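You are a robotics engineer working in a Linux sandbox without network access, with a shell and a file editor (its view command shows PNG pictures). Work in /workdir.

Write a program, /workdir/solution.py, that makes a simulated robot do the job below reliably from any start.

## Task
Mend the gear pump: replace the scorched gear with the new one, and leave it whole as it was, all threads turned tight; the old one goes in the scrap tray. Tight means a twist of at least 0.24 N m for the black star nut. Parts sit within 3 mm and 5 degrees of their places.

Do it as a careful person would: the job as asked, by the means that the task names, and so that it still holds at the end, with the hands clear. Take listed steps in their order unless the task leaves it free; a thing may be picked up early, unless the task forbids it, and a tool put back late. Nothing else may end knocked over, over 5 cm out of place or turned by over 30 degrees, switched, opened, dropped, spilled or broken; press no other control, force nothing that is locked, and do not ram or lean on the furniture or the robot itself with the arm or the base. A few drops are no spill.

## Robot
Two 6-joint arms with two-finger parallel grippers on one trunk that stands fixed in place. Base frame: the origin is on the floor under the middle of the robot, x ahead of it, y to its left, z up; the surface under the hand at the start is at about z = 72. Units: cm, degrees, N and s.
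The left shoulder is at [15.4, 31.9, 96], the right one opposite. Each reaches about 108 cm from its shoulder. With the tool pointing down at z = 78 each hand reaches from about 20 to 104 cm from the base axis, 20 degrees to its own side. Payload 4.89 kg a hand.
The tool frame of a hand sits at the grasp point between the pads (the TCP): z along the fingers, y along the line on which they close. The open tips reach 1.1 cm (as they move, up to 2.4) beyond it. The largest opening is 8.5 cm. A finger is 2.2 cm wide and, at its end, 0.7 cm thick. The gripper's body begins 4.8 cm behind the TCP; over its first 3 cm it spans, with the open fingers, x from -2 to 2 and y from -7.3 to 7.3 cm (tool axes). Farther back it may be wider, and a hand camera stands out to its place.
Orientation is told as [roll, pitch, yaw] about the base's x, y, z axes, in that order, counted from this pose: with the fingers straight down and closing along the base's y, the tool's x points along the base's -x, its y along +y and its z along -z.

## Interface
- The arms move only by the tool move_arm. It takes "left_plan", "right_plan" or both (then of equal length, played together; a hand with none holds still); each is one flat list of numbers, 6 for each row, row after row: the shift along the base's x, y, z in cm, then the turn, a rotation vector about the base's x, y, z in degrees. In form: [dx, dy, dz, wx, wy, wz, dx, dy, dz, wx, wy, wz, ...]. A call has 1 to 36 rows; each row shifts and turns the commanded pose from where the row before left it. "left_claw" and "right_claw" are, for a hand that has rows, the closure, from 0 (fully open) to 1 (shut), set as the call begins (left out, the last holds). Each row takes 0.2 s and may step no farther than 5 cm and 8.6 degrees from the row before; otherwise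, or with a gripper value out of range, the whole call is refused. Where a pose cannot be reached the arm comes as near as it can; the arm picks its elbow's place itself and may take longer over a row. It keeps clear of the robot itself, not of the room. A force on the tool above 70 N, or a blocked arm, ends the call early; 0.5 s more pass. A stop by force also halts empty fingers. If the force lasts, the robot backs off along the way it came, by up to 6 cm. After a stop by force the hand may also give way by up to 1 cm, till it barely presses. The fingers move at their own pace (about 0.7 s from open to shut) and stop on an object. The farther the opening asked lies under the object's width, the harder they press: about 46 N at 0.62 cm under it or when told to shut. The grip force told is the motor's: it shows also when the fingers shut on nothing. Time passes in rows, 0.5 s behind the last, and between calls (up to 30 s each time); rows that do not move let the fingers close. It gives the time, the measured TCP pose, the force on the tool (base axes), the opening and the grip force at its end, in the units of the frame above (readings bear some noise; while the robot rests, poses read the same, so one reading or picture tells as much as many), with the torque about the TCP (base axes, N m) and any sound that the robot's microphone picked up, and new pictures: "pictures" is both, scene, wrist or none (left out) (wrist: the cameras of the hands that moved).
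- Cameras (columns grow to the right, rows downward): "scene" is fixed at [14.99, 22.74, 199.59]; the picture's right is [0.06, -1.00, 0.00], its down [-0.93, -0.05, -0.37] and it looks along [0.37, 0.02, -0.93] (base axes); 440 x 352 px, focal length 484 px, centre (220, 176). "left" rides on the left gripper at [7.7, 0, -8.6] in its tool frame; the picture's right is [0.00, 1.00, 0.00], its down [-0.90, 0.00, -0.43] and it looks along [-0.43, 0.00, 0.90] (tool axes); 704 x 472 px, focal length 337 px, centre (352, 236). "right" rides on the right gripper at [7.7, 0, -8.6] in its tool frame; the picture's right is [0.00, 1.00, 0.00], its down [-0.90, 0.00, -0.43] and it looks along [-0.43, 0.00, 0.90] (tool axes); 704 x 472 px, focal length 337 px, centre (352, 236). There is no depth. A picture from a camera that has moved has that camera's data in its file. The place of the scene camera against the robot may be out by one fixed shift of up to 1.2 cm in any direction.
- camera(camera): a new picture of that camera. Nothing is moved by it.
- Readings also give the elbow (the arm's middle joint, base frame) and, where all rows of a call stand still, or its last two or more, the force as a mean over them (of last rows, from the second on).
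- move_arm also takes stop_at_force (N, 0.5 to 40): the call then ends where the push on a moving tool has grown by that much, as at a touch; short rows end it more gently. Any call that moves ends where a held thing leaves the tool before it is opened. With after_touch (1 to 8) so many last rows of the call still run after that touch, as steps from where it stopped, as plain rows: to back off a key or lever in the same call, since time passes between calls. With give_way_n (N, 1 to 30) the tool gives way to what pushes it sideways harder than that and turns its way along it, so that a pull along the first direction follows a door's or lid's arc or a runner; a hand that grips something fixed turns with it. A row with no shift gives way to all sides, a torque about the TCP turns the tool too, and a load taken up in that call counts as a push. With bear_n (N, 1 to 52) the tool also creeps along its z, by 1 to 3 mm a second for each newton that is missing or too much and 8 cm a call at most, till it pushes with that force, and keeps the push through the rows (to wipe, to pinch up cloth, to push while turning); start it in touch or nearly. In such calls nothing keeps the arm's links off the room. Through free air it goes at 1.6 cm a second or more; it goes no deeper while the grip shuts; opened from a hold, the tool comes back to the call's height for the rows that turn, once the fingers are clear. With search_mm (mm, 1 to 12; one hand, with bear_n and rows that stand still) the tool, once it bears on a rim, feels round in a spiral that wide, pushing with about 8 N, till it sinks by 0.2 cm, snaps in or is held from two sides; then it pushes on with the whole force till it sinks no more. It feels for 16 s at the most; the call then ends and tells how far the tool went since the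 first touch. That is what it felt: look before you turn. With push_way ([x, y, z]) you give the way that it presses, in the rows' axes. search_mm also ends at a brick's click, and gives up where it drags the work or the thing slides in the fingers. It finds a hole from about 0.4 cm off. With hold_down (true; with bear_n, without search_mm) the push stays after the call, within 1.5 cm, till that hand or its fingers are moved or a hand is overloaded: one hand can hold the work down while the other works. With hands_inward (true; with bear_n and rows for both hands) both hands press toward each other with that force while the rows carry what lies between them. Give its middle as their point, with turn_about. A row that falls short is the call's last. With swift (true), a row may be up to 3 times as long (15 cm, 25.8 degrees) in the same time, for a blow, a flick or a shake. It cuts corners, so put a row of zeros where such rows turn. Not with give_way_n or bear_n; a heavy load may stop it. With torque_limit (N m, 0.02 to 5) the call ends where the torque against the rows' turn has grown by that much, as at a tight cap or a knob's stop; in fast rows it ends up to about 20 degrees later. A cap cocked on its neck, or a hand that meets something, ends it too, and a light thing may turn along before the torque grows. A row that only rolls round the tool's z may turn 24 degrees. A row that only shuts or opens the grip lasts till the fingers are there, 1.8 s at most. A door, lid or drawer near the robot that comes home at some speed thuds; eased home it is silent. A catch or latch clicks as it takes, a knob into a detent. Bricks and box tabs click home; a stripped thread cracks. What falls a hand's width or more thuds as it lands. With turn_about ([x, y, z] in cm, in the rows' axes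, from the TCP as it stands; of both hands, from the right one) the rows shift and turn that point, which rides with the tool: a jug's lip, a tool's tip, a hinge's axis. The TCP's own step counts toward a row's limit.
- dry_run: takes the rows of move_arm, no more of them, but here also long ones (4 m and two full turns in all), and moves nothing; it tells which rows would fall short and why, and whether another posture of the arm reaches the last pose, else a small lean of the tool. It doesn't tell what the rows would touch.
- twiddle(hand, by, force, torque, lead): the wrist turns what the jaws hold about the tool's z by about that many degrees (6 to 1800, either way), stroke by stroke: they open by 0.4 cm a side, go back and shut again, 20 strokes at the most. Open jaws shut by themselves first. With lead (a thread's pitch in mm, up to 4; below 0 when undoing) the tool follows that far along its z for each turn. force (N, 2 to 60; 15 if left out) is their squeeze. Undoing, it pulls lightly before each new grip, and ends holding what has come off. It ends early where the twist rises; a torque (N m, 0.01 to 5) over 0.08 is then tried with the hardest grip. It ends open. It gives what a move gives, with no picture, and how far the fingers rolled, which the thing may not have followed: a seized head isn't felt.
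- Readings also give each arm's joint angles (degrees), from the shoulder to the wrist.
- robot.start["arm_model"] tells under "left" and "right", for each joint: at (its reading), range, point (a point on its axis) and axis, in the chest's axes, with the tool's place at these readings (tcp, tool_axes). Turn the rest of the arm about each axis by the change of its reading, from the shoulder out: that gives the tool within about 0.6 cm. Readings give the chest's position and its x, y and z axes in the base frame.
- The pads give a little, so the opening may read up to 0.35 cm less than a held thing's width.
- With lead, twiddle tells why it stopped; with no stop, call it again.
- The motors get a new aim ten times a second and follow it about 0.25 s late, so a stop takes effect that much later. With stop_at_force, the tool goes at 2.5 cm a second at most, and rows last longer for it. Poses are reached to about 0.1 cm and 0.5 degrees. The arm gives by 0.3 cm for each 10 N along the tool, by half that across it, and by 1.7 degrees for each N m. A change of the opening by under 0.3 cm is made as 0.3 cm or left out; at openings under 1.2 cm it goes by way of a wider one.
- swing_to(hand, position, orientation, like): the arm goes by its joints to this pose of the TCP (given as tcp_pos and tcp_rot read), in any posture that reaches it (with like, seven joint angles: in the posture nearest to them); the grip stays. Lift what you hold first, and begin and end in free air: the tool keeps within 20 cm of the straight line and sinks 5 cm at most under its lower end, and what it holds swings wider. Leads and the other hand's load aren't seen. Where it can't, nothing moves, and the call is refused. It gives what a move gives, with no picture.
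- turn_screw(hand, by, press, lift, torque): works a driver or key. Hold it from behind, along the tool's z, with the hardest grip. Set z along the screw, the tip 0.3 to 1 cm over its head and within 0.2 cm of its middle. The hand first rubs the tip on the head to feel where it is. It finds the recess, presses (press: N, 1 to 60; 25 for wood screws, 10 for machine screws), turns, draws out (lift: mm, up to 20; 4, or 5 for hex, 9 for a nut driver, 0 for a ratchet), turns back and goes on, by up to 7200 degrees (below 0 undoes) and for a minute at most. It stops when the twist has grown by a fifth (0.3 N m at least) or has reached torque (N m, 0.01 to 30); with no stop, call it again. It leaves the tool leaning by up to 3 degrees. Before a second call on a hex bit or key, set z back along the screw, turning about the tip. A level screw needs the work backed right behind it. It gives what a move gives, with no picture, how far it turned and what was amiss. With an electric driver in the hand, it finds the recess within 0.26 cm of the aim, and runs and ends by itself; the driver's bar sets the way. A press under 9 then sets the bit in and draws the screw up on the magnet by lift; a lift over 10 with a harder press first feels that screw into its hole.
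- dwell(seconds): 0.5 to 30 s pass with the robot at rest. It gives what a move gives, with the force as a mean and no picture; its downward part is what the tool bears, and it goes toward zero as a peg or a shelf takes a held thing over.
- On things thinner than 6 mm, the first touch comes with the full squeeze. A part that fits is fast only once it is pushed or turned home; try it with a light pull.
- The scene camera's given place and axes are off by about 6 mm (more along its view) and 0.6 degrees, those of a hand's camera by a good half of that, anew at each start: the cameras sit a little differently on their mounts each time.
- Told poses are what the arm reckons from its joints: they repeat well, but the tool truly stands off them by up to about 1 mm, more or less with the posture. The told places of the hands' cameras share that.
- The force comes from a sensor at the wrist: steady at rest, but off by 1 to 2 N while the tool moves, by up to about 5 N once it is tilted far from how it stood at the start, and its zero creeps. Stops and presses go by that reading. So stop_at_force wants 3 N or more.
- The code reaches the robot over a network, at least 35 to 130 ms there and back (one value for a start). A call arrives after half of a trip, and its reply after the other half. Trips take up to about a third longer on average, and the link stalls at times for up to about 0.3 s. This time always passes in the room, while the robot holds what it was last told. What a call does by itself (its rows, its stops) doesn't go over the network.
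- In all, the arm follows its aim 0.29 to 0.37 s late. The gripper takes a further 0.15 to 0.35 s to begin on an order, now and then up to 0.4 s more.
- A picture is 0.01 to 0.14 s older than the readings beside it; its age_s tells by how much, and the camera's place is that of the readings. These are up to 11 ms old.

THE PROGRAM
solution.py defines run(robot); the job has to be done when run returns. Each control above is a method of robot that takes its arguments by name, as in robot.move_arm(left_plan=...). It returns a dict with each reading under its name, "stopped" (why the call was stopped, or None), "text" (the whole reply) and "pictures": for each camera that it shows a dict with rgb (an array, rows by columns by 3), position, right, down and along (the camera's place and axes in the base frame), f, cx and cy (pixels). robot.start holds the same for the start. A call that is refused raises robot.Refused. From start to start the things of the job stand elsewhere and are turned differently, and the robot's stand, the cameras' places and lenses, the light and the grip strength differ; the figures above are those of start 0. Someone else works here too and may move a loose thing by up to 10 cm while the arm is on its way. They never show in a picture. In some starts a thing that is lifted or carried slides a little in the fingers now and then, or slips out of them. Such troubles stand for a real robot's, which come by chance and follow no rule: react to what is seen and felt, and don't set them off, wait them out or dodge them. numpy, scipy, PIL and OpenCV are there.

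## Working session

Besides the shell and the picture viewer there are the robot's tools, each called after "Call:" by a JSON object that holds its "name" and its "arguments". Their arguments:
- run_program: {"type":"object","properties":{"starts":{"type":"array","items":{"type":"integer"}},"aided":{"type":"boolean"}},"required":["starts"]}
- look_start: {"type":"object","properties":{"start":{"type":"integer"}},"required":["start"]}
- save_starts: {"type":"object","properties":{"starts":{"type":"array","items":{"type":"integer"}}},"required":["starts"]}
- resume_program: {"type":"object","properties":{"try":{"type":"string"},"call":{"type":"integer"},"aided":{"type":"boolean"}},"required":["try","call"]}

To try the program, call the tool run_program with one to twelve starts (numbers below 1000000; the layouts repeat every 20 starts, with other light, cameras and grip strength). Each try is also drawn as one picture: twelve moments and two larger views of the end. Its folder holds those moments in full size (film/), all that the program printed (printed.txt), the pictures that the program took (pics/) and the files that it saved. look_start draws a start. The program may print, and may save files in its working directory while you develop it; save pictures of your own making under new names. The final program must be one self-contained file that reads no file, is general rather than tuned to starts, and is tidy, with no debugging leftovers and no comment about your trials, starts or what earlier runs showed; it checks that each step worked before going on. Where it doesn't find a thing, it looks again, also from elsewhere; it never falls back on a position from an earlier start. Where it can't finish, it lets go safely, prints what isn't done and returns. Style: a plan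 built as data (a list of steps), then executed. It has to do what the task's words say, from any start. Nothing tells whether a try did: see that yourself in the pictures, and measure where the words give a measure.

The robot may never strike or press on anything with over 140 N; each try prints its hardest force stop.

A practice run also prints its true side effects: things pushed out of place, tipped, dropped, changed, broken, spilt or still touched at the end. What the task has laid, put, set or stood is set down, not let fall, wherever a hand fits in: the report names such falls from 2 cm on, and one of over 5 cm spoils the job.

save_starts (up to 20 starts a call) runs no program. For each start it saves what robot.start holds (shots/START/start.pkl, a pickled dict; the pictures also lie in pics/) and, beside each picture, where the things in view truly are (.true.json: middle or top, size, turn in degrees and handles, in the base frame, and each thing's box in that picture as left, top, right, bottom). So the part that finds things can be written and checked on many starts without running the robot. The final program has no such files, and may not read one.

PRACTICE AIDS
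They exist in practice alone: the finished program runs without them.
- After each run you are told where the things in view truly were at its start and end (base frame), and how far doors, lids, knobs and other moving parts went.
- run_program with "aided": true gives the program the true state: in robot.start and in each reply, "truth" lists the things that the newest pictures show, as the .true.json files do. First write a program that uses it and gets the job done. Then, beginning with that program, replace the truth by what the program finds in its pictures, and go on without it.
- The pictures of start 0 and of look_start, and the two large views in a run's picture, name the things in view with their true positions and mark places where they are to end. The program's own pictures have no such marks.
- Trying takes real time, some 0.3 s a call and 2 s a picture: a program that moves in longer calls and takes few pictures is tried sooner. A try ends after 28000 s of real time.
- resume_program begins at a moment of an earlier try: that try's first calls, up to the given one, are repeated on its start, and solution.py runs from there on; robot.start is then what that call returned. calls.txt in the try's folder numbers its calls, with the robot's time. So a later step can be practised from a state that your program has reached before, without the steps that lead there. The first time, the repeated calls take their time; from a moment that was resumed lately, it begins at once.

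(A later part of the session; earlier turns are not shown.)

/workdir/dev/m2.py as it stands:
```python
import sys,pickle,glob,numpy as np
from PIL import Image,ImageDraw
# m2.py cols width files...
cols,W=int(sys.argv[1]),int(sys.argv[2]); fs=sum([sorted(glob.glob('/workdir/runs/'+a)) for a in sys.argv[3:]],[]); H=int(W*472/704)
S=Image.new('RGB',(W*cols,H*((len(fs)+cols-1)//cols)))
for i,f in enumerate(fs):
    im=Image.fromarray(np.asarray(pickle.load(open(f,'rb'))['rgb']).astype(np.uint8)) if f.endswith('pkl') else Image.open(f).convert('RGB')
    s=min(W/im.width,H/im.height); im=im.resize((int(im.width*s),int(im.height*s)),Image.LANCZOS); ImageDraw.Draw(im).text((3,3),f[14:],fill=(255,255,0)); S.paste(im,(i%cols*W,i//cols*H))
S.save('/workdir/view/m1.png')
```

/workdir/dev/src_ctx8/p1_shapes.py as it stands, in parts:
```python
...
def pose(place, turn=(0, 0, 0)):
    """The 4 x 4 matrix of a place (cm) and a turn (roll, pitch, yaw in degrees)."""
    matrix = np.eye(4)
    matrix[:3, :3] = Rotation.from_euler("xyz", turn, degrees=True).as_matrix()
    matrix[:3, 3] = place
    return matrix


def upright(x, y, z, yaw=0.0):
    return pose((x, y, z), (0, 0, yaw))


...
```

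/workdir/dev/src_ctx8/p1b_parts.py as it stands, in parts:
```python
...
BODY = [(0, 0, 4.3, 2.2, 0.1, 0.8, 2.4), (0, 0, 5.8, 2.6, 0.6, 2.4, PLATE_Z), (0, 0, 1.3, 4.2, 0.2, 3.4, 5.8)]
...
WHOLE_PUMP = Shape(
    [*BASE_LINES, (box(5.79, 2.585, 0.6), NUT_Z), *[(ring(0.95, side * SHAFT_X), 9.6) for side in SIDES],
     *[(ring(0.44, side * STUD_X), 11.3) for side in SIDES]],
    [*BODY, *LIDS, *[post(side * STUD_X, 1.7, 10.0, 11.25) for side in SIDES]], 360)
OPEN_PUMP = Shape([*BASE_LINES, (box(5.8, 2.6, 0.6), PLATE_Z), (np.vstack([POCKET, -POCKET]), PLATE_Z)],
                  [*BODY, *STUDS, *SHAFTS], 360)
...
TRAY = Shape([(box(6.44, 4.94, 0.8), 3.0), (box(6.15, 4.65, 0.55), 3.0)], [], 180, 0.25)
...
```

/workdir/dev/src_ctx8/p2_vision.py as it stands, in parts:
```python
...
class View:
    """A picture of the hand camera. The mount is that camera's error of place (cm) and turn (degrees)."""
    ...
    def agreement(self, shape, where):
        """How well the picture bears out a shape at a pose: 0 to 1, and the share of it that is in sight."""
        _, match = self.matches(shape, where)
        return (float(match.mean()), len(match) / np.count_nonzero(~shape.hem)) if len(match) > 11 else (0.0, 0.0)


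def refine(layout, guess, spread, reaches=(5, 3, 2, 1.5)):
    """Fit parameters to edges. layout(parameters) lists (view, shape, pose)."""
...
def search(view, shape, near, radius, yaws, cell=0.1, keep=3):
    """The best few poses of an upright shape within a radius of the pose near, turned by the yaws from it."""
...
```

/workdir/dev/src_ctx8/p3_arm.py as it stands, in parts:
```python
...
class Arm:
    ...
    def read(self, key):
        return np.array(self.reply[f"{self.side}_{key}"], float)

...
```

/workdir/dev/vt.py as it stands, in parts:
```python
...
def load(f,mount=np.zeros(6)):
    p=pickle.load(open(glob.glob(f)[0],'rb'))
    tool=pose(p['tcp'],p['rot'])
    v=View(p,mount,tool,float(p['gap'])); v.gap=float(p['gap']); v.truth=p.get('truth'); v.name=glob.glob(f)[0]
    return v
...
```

```bash
cd /workdir; for s in 75 72; do echo == $s; grep -B7 "!! pick Trouble" runs/044_start$s/log.txt | cut -c1-210 | grep -v "choose_grasp( \|SNAP"; done; echo == 78; grep -B9 -A12 "!! lift" runs/044_start78/log.txt | cut -c1-250
```

```text
== 75
  > pick( cover)
   = choose_grasp -> G<[43.66 33.14 74.56] [  0.    0.  -90.5]> open7.4 plain=True rest<[0. 0. 0.] [ 0. -0.  0.]> yaw-90 
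   #286 t501 stop_a=12 left_c=0.13 p[43.76 33.16 79.6 ] r[  0.    0.2 -90.3] F[-0.2  0.5 -0.1] Tz0.01 g7.4/0.0 
   #287 t504 stop_a=6 p[43.72 33.16 74.61] r[  0.    0.1 -90.3] F[ 0.8  0.2 -0.5] Tz0.0 g7.4/0.0 
   PIC v051 #288
   = locate( COVER <[43.66 33.14 71.96] [  0.   -0.  -90.5]> 0.60 4) -> (<[43.67 33.09 71.96] [  0.   -0.  -90.3]>, 0.49) 
  !! pick Trouble('the cover is not between the fingers')
--
  > pick( cover)
   = choose_grasp -> G<[43.65 33.15 74.56] [  0.    0.  -90.5]> open7.4 plain=True rest<[0. 0. 0.] [ 0. -0.  0.]> yaw-90 
   #294 t519 stop_a=12 left_c=0.13 p[43.72 33.12 79.54] r[  0.    0.1 -90.3] F[1.  0.1 0. ] Tz0.01 g7.4/0.1 
   #295 t522 stop_a=6 p[43.68 33.11 74.55] r[ -0.1   0.1 -90.3] F[ 0.3 -0.3 -0.2] Tz0.0 g7.4/0.0 
   PIC v053 #296
   = locate( COVER <[43.65 33.15 71.96] [  0.   -0.  -90.5]> 0.60 4) -> (<[43.65 33.16 71.96] [  0.   -0.  -90.8]>, 0.54) 
  !! pick Trouble('the cover is not between the fingers')
--
  > pick( cover)
   = choose_grasp -> G<[43.67 33.17 74.56] [  0.    0.  -90.5]> open7.4 plain=True rest<[0. 0. 0.] [ 0. -0.  0.]> yaw-90 
   #302 t536 stop_a=12 left_c=0.13 p[43.73 33.14 79.61] r[  0.    0.1 -90.3] F[ 0.7  0.1 -0.8] Tz0.01 g7.4/0.0 
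   #303 t540 stop_a=6 p[43.73 33.12 74.58] r[  0.    0.1 -90.3] F[-0.2  0.5 -0.4] Tz0.02 g7.4/0.1 
   PIC v055 #304
   = locate( COVER <[43.67 33.17 71.96] [  0.   -0.  -90.5]> 0.60 4) -> (<[43.66 33.18 71.96] [  0.   -0.  -90.4]>, 0.49) 
  !! pick Trouble('the cover is not between the fingers')
--
  > pick( cover)
   = choose_grasp -> G<[43.66 33.15 74.56] [  0.    0.  -90.5]> open7.4 plain=True rest<[0. 0. 0.] [ 0. -0.  0.]> yaw-90 
   #310 t554 stop_a=12 left_c=0.13 p[43.74 33.14 79.57] r[  0.    0.1 -90.3] F[ 0.5  0.3 -0.4] Tz0.0 g7.4/0.1 
   #311 t558 stop_a=6 p[43.71 33.14 74.61] r[  0.    0.1 -90.3] F[ 0.5 -0.4  0.4] Tz0.0 g7.4/0.1 
   PIC v057 #312
   = locate( COVER <[43.66 33.15 71.96] [  0.   -0.  -90.5]> 0.60 4) -> (<[43.65 33.15 71.96] [  0.   -0.  -90.5]>, 0.53) 
  !! pick Trouble('the cover is not between the fingers')
== 72
  > pick( cover)
   = choose_grasp -> G<[49.5  19.99 81.62] [  0.    0.  -90.1]> open7.4 plain=True rest<[0. 0. 0.] [ 0. -0.  0.]> yaw-90 
   #173 t307 left_c=0.13 p[49.51 20.   86.65] r[  0.   0. -90.] F[-0.6 -0.9  0.2] Tz0.01 g7.44/0.0 
   #174 t310 stop_a=6 p[49.5  19.99 81.61] r[  0.   0. -90.] F[-1.  -1.   0.4] Tz0.02 g7.44/0.0 
   PIC v027 #175
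   = locate( COVER <[49.5  19.99 79.02] [  0.   -0.  -90.1]> 0.60 4) -> (<[49.52 19.98 79.02] [  0.   -0.  -90.4]>, 0.55) 
  !! pick Trouble('the cover is not between the fingers')
== 78
   > choose_grasp( wear plate)
   = choose_grasp -> G<[45.45  2.05 74.12] [  0.    0.  -90.5]> open7.4 plain=True rest<[0. 0. 0.] [ 0. -0.  0.]> yaw-90 
   #258 t439 stop_a=12 left_c=0.13 p[45.44  2.08 79.11] r[ -0.2  -0.1 -90.4] F[ 0.8 -0.7  0. ] Tz0.02 g7.45/0.1 
   #259 t443 stop_a=6 p[45.43  2.06 74.11] r[ -0.2  -0.1 -90.4] F[ 0.6 -0.6  0.1] Tz0.01 g7.45/0.1 
   PIC v046 #260
   = locate( PLATE <[45.45  2.05 71.97] [  0.   -0.  -90.5]> 0.60 4) -> (<[45.49  2.04 71.97] [  0.   -0.  -90.5]>, 0.86) 
   #261 t445 left_c=1.00 p[45.43  2.07 74.11] r[ -0.2  -0.1 -90.4] F[ 1.  -0.8  0. ] Tz-0.01 g5.81/46.2 HELD [-0.03 -0.02 -1.71] yaw -90.0 tilt 0
  > lift()
   #262 t447 stop_a=20 p[45.46  2.09 76.11] r[ -0.2  -0.1 -90.4] F[ 0.2 -0.3 -0.5] Tz0.0 g4.24/2.3 HELD [-0.02  0.05 -3.71] yaw -91.0 tilt 0 stopped in row 5 (left hand): the held thing left the tool; the commanded pose is now the measured one
  !! lift Trouble('the wear plate does not come away')
 !! put_on Trouble('the wear plate does not come away')
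 > recover()
  #263 t448  p[45.46  2.09 76.11] r[ -0.2  -0.1 -90.4] F[ 0.3 -0.3 -0.4] Tz0.01 g0.0/37.0 HELD [-0.02  0.05 -3.71] yaw -91.0 tilt 0
  #264 t450 left_c=0.13 p[45.46  2.09 76.11] r[ -0.2  -0.1 -90.4] F[ 0.5 -0.3 -0.5] Tz0.0 g7.45/0.0 
  #265 t452  p[45.41  2.11 80.1 ] r[ -0.2  -0.1 -90.4] F[ 0.5 -0.5 -0.6] Tz-0.01 g7.45/0.1 
  #266 t454  p[45.42  2.07 95.99] r[ -0.2  -0.1 -90.4] F[ 0.6 -0.3 -0.8] Tz-0.01 g7.45/0.0 
 > put_on( wear plate)
  > find( wear plate)
   > look_down_on( wear plate)
    #267 t461 stop_a=12 left_c=0.13 p[45.41  2.06 80.09] r[ -0.2  -0.1 -90.4] F[ 0.4  0.  -0.2] Tz0.01 g7.45/0.0 
    PIC v047 #268
    = locate( PLATE <[45.45  2.05 71.97] [  0.   -0.  -90.5]> 2.00 15) -> (<[45.53  2.07 71.97] [  0.   -0.  -91.3]>, 0.92) 
```

```bash
cd /workdir && cat > dev/sc2.py <<'E'
"""score distribution per context over full-job logs"""
import sys,glob,re,collections
D=collections.defaultdict(list)
for g in sys.argv[1:]:
  for f in sorted(glob.glob(f'/workdir/runs/{g}/log.txt')):
    st=[]; s=f.split('start')[1].split('/')[0]
    for l in open(f):
        d=len(l)-len(l.lstrip()); t=l.strip()
        if t.startswith('> '):
            st=[x for x in st if x[0]<d]+[(d,t[2:].split('(')[0])]
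        m=re.match(r'= (locate|locate_in_hand)\( (\w+) (.*)\) -> \(<.*>, ([\d.]+)\)',t)
        if m:
            ctx=[x[1] for x in st if x[0]<d]
            if ctx and ctx[-1]!='spot_by_colour': D[(ctx[-1],m[1],m[2],m[3].split('>')[-1].strip() if m[1]=='locate' else '')].append((float(m[4]),s))
for k,v in sorted(D.items()):
    v.sort(); print(*k,'n',len(v),'med',v[len(v)//2][0],'|',' '.join(f"{a}@{b}" for a,b in v[:11]))
E
python dev/sc2.py '027_*' '044_*'; python dev/m2.py 3 600 '044_start75/v05[0-1].pkl' '044_start72/v027.pkl'
```

```text
inspect_gears locate GEAR 0.30 n 32 med 0.82 | 0.63@49 0.65@75 0.69@47 0.69@76 0.69@78 0.7@45 0.7@72 0.71@44 0.71@48 0.72@46 0.72@70
inspect_pocket locate GEAR 0.30 n 16 med 0.74 | 0.68@49 0.69@75 0.71@71 0.72@45 0.73@46 0.73@48 0.73@77 0.73@78 0.74@47 0.74@74 0.75@44
look_down_on locate COVER 2.00 15 n 73 med 0.82 | 0.23@47 0.74@47 0.75@47 0.76@49 0.76@75 0.76@75 0.77@71 0.77@75 0.78@45 0.78@46 0.78@49
look_down_on locate GEAR 2.00 180 n 64 med 0.72 | 0.53@78 0.57@45 0.57@75 0.58@49 0.58@49 0.6@45 0.6@75 0.62@78 0.63@48 0.63@72 0.64@47
look_down_on locate NUT 2.00 180 n 64 med 0.82 | 0.75@75 0.76@49 0.76@75 0.77@45 0.77@49 0.77@78 0.78@45 0.78@49 0.78@78 0.79@48 0.79@48
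look_down_on locate PLATE 2.00 15 n 73 med 0.83 | 0.15@73 0.28@71 0.31@45 0.72@75 0.72@77 0.73@47 0.73@49 0.73@75 0.73@77 0.74@49 0.74@71
measure_pump locate WHOLE_PUMP 2.50 10 n 16 med 0.72 | 0.46@75 0.52@72 0.56@49 0.59@47 0.59@78 0.61@70 0.62@74 0.63@45 0.72@48 0.72@73 0.73@44
pick locate COVER 0.60 4 n 40 med 0.68 | 0.49@75 0.49@75 0.53@49 0.53@75 0.54@75 0.55@72 0.58@47 0.58@71 0.58@77 0.59@75 0.59@77
pick locate GEAR 0.60 8 n 32 med 0.69 | 0.61@49 0.64@49 0.65@45 0.65@47 0.65@75 0.66@77 0.67@47 0.67@70 0.67@72 0.67@75 0.67@76
pick locate NUT 0.60 8 n 96 med 0.76 | 0.58@49 0.64@49 0.64@75 0.64@75 0.65@45 0.66@49 0.67@45 0.67@47 0.68@75 0.69@45 0.69@75
pick locate PLATE 0.60 4 n 38 med 0.75 | 0.04@73 0.06@45 0.06@71 0.6@47 0.67@72 0.68@75 0.69@77 0.71@77 0.72@71 0.73@44 0.73@45
see_grip locate_in_hand COVER  n 32 med 0.79 | 0.73@75 0.75@47 0.76@75 0.76@78 0.77@45 0.77@46 0.77@78 0.78@49 0.78@49 0.79@44 0.79@47
see_grip locate_in_hand GEAR  n 34 med 0.6 | 0.48@47 0.49@47 0.51@47 0.51@49 0.51@72 0.52@44 0.52@70 0.52@75 0.53@48 0.54@75 0.55@45
see_grip locate_in_hand LOOSE_COVER  n 1 med 0.76 | 0.76@47
see_grip locate_in_hand LOOSE_PLATE  n 2 med 0.89 | 0.84@45 0.89@47
see_grip locate_in_hand NUT  n 63 med 0.7 | 0.55@75 0.56@48 0.57@45 0.6@45 0.61@47 0.61@49 0.62@49 0.62@76 0.63@70 0.64@46 0.64@48
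see_grip locate_in_hand PLATE  n 31 med 0.85 | 0.8@75 0.82@46 0.83@77 0.84@45 0.84@47 0.84@72 0.84@73 0.84@74 0.85@44 0.85@70 0.85@71
see_nut locate NUT 0.30 n 448 med 0.7 | 0.54@49 0.54@49 0.54@49 0.56@49 0.57@49 0.58@49 0.58@75 0.58@75 0.59@49 0.59@70 0.59@72
see_nut locate NUT 1.00 n 448 med 0.57 | 0.28@47 0.29@74 0.3@72 0.31@78 0.32@45 0.32@49 0.33@46 0.33@47 0.33@71 0.34@46 0.34@48
```

View /workdir/view/m1.png

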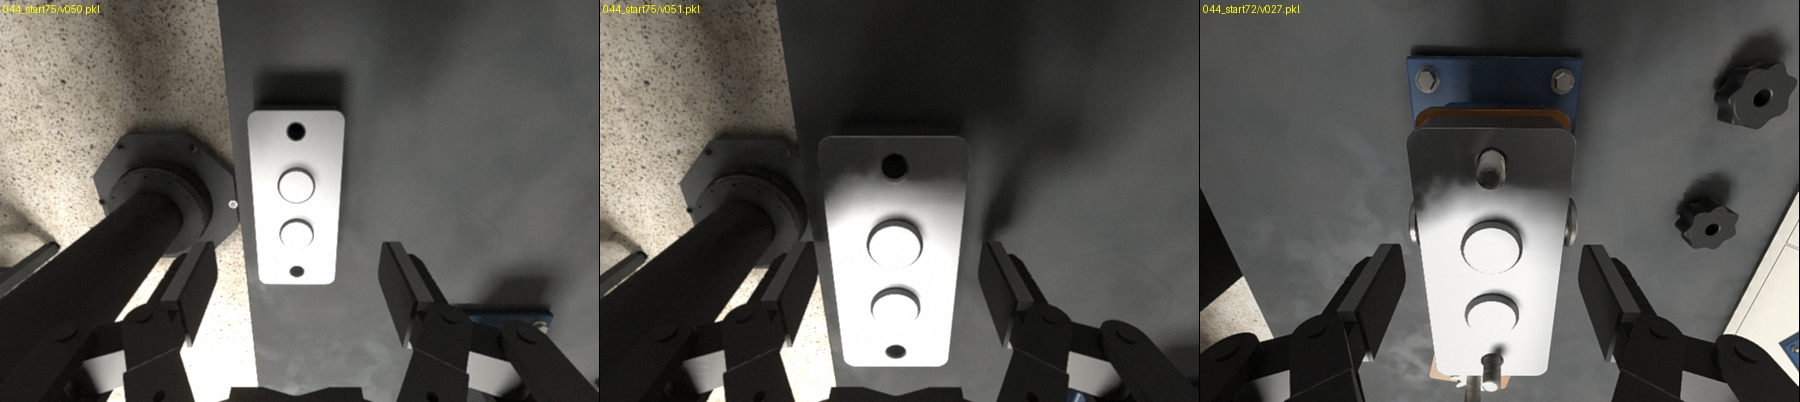

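```bash
cd /workdir && cat > dev/sc3.py <<'E'
import sys; G=sys.argv[1:]; sys.argv=['x','src']; __name__='t'
exec(open('/workdir/dev/rl.py').read())
import re
for g in G:
  for f in sorted(glob.glob(f'/workdir/runs/{g}/log.txt')):
    d=os.path.dirname(f); T=open(f).read(); top=None; last=None; R={}; cur=None; pics={}; red=[]
    for l in T.split('\n'):
        t=l.strip()
        if re.match(r' > \w+',l): top=t[2:].split('(')[0]
        if t.startswith('PIC'): pics.setdefault(top,[]).append(t.split()[1])
        m=re.match(r'> spot_by_colour\( +(\w+)',t)
        if m: cur=m[1]
        m=re.match(r'= spot_by_colour -> .*, ([\d.]+)\)',t)
        if m and top in('measure_pump','map_bench','scrap'): R.setdefault((top,cur),[]).append(float(m[1]))
        if t.startswith('= redness'): red.append(float(t.split('->')[1]))
    E=pickle.load(open(f"{d}/{pics['withdraw'][-1]}.pkl",'rb')); mount,pump=E['mount'],E['pump']
    def A(n,shape,scr=True):
        p=pickle.load(open(f'{d}/{n}.pkl','rb')); v=View(p,mount,pose(p['tcp'],p['rot']),float(p['gap']))
        if scr: v.screens.append((BODY,pump))
        return v.agreement(shape,pump)[0]
    print(d[-2:],'pump',R['measure_pump','WHOLE_PUMP'],'cal %.2f'%min(A(n,WHOLE_PUMP,0) for n in pics['measure_pump'][-5:]),'tray',sorted(R['map_bench','TRAY'])[-2:],'holder',sorted(R['map_bench','HOLDER'])[-3:],'ftray',R['scrap','TRAY'],'red',red,'open %.2f'%A(pics['inspect_pocket'][0],OPEN_PUMP),'end %.2f'%A(pics['withdraw'][-1],WHOLE_PUMP))
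E
python dev/sc3.py '027_*' '044_*'
```

```text
44 pump [0.77] cal 0.72 tray [0.7, 0.76] holder [0.96, 0.96, 0.97] ftray [0.69] red [-0.01, 0.15] open 0.73 end 0.77
45 pump [0.59] cal 0.64 tray [0.63, 0.65] holder [0.94, 0.94, 0.95] ftray [0.69] red [-0.01, 0.15] open 0.66 end 0.73
46 pump [0.67] cal 0.71 tray [0.78, 0.8] holder [0.97, 0.97, 0.97] ftray [0.69] red [-0.01, 0.15] open 0.70 end 0.60
47 pump [0.59] cal 0.64 tray [0.7, 0.76] holder [0.94, 0.95, 0.95] ftray [0.6] red [-0.01, 0.15] open 0.62 end 0.76
48 pump [0.62] cal 0.68 tray [0.65, 0.83] holder [0.96, 0.96, 0.97] ftray [0.64] red [0.0, 0.13] open 0.70 end 0.74
49 pump [0.54] cal 0.63 tray [0.61, 0.63] holder [0.47, 0.87, 0.93] ftray [0.65] red [-0.01, 0.14] open 0.64 end 0.68
70 pump [0.57] cal 0.73 tray [0.81, 0.82] holder [0.95, 0.95, 0.96] ftray [0.66] red [-0.01, 0.15] open 0.71 end 0.79
71 pump [0.62] cal 0.73 tray [0.77, 0.84] holder [0.96, 0.97, 0.97] ftray [0.67] red [-0.0, 0.14] open 0.71 end 0.69
72 pump [0.62] cal 0.70 tray [0.67, 0.8] holder [0.96, 0.96, 0.97] ftray [0.47] red [-0.01, 0.15] open 0.70 end 0.75
73 pump [0.69] cal 0.76 tray [0.71, 0.81] holder [0.96, 0.96, 0.96] ftray [0.61] red [-0.01, 0.15] open 0.74 end 0.75
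74 pump [0.74] cal 0.71 tray [0.68, 0.81] holder [0.96, 0.97, 0.97] ftray [0.61] red [-0.01, 0.16] open 0.71 end 0.67
75 pump [0.54] cal 0.64 tray [0.64, 0.77] holder [0.95, 0.95, 0.95] ftray [0.7] red [-0.01, 0.15] open 0.63 end 0.72
76 pump [0.68] cal 0.70 tray [0.66, 0.67] holder [0.95, 0.96, 0.96] ftray [0.67] red [-0.01, 0.14] open 0.69 end 0.78
77 pump [0.7] cal 0.75 tray [0.81, 0.84] holder [0.96, 0.97, 0.97] ftray [0.62] red [-0.01, 0.15] open 0.76 end 0.79
78 pump [0.6] cal 0.71 tray [0.62, 0.82] holder [0.93, 0.93, 0.94] ftray [0.68] red [-0.01, 0.15] open 0.68 end 0.65
79 pump [0.63] cal 0.72 tray [0.71, 0.81] holder [0.96, 0.97, 0.97] ftray [0.62] red [-0.01, 0.15] open 0.71 end 0.79
```

```bash
cd /workdir && python - <<'E'
import glob,re,numpy as np
tp=[];fp=[];ft=[];fh=[]
for f in sorted(glob.glob('/workdir/runs/0[2-4]*/log.txt')):
    T=open(f).read(); m=re.search(r'END mount .* pump <\[ *([\d.-]+) +([\d.-]+)',T)
    if not m: continue
    p=np.array([float(m[1]),float(m[2])]); best=0
    for a in re.finditer(r'= locate\( WHOLE_PUMP <[^>]*> 7\) -> \(<\[ *([\d.-]+) +([\d.-]+)[^>]*>, ([\d.]+)\)',T):
        if np.hypot(float(a[1])-p[0],float(a[2])-p[1])<1.5: best=max(best,float(a[3]))
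        else: fp.append(float(a[3]))
    if best: tp.append((best,f[14:25]))
    for a in re.finditer(r'= locate\( TRAY <[^>]*> 4\) -> \(<\[ *([\d.-]+) +([\d.-]+)[^>]*>, ([\d.]+)\)',T):
        if np.hypot(float(a[1])-p[0]-10.5,float(a[2])-p[1]-22)>6 and '043_start67' not in f: ft.append(float(a[3]))
print(sorted(tp)[:12],len(tp)); print(sorted(fp)[-12:],len(fp)); print(sorted(ft)[-12:],len(ft))
E
```

```text
[(0.51, '035_start61'), (0.51, '037_start61'), (0.52, '035_start57'), (0.53, '035_start59'), (0.54, '022_start26'), (0.54, '025_start37'), (0.54, '026_start41'), (0.54, '027_start49'), (0.54, '037_start67'), (0.54, '043_start67'), (0.54, '044_start75'), (0.55, '037_start66')] 55
[0.39, 0.39, 0.4, 0.4, 0.41, 0.42, 0.42, 0.44, 0.45, 0.46, 0.47, 0.47] 357
[0.19, 0.26, 0.28, 0.29, 0.44] 5
```

```bash
cd /workdir && cat > /tmp/t7.py <<'E'
import sys; sys.argv=['x','src']; __name__='t'
exec(open('/workdir/dev/rl.py').read())
import re
seen=set(); tp=[]; fp=[]
for f in sorted(glob.glob('/workdir/runs/0[2-4]*/log.txt')):
    s=f.split('start')[1].split('/')[0]; T=open(f).read(); m=re.search(r'END mount .* pump <\[ *([\d.-]+) +([\d.-]+)',T)
    if s in seen or not m or '> find_pump' not in T: continue
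    seen.add(s); P=np.array([float(m[1]),float(m[2])]); p=pickle.load(open(os.path.dirname(f)+'/v001.pkl','rb')); v=View(p,np.zeros(6),pose(p['tcp'],p['rot']),float(p['gap']))
    C=[(np.array([float(a[1]),float(a[2])]),float(a[3]),float(a[4])) for a in re.finditer(r'= locate\( WHOLE_PUMP <[^>]*> 7\) -> \(<\[ *([\d.-]+) +([\d.-]+) +[\d.]+ *\] \[ *\S+ +\S+ +([\d.-]+) *\]>, ([\d.]+)\)',T.split('PIC v002')[0])]
    for xy,yaw,sc in C:
        st=upright(*xy,72,yaw); x=refine(lambda x:[(v,WHOLE_PUMP,st@upright(*x))],np.zeros(4),(.5,.5,1,3),(3,2,1.5)); a,sh=v.agreement(WHOLE_PUMP,st@upright(*x)); a*=min(1,sh/.4)
        e=np.linalg.norm(xy-P); (tp if e<1.5 else fp).append((round(a,2),sc,s,tuple((xy-P).round(1).tolist()),round(yaw),round(float(x[2]),1)))
print(len(seen)); print(*sorted(tp)[:10],sep='\n'); print(); print(*sorted(fp)[-10:],sep='\n')
E
python /tmp/t7.py
```

```text
48
(0.44, 0.44, '61', (0.2, 0.1), 90, 0.0)
(0.45, 0.42, '41', (-0.5, 0.3), 89, -0.5)
(0.49, 0.48, '50', (0.0, -0.3), -90, -0.6)
(0.49, 0.48, '50', (0.0, -0.3), -90, -0.6)
(0.5, 0.46, '59', (0.1, -0.0), 90, 0.8)
(0.5, 0.49, '41', (-0.6, 0.3), -91, -0.2)
(0.5, 0.5, '75', (-0.3, 0.1), 89, -0.5)
(0.51, 0.51, '49', (-0.5, -0.2), 89, -0.4)
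(0.51, 0.51, '61', (0.1, 0.1), -90, 0.3)
(0.52, 0.52, '57', (-0.3, -0.3), -90, 0.1)

(0.39, 0.39, '74', (-12.2, -33.4), 0, 0.1)
(0.4, 0.38, '35', (22.6, 2.6), 88, 0.2)
(np.float64(0.4), 0.39, '53', (-0.4, -62.4), 0, -0.2)
(0.4, 0.4, '42', (28.0, 0.1), -5, 0.1)
(np.float64(0.42), 0.42, '40', (24.2, -7.2), 84, 0.0)
(np.float64(0.42), 0.42, '60', (23.2, -6.9), 84, -0.1)
(0.44, 0.44, '34', (48.9, 11.8), -114, -0.1)
(np.float64(0.46), 0.46, '44', (51.3, 12.0), -118, -0.1)
(0.48, 0.47, '54', (50.4, 15.6), -113, -0.2)
(np.float64(0.48), 0.47, '74', (51.1, 14.3), -114, -0.0)
```

```bash
cd /workdir && ls && wc -l src/*.py
```

```text
dev
log.txt
pics
runs
shots
solution.py
src
start0
view
   10 src/p0_head.py
  171 src/p1_shapes.py
   72 src/p1b_parts.py
  365 src/p2_vision.py
  158 src/p3_arm.py
  890 src/p4_job.py
 1666 total
```

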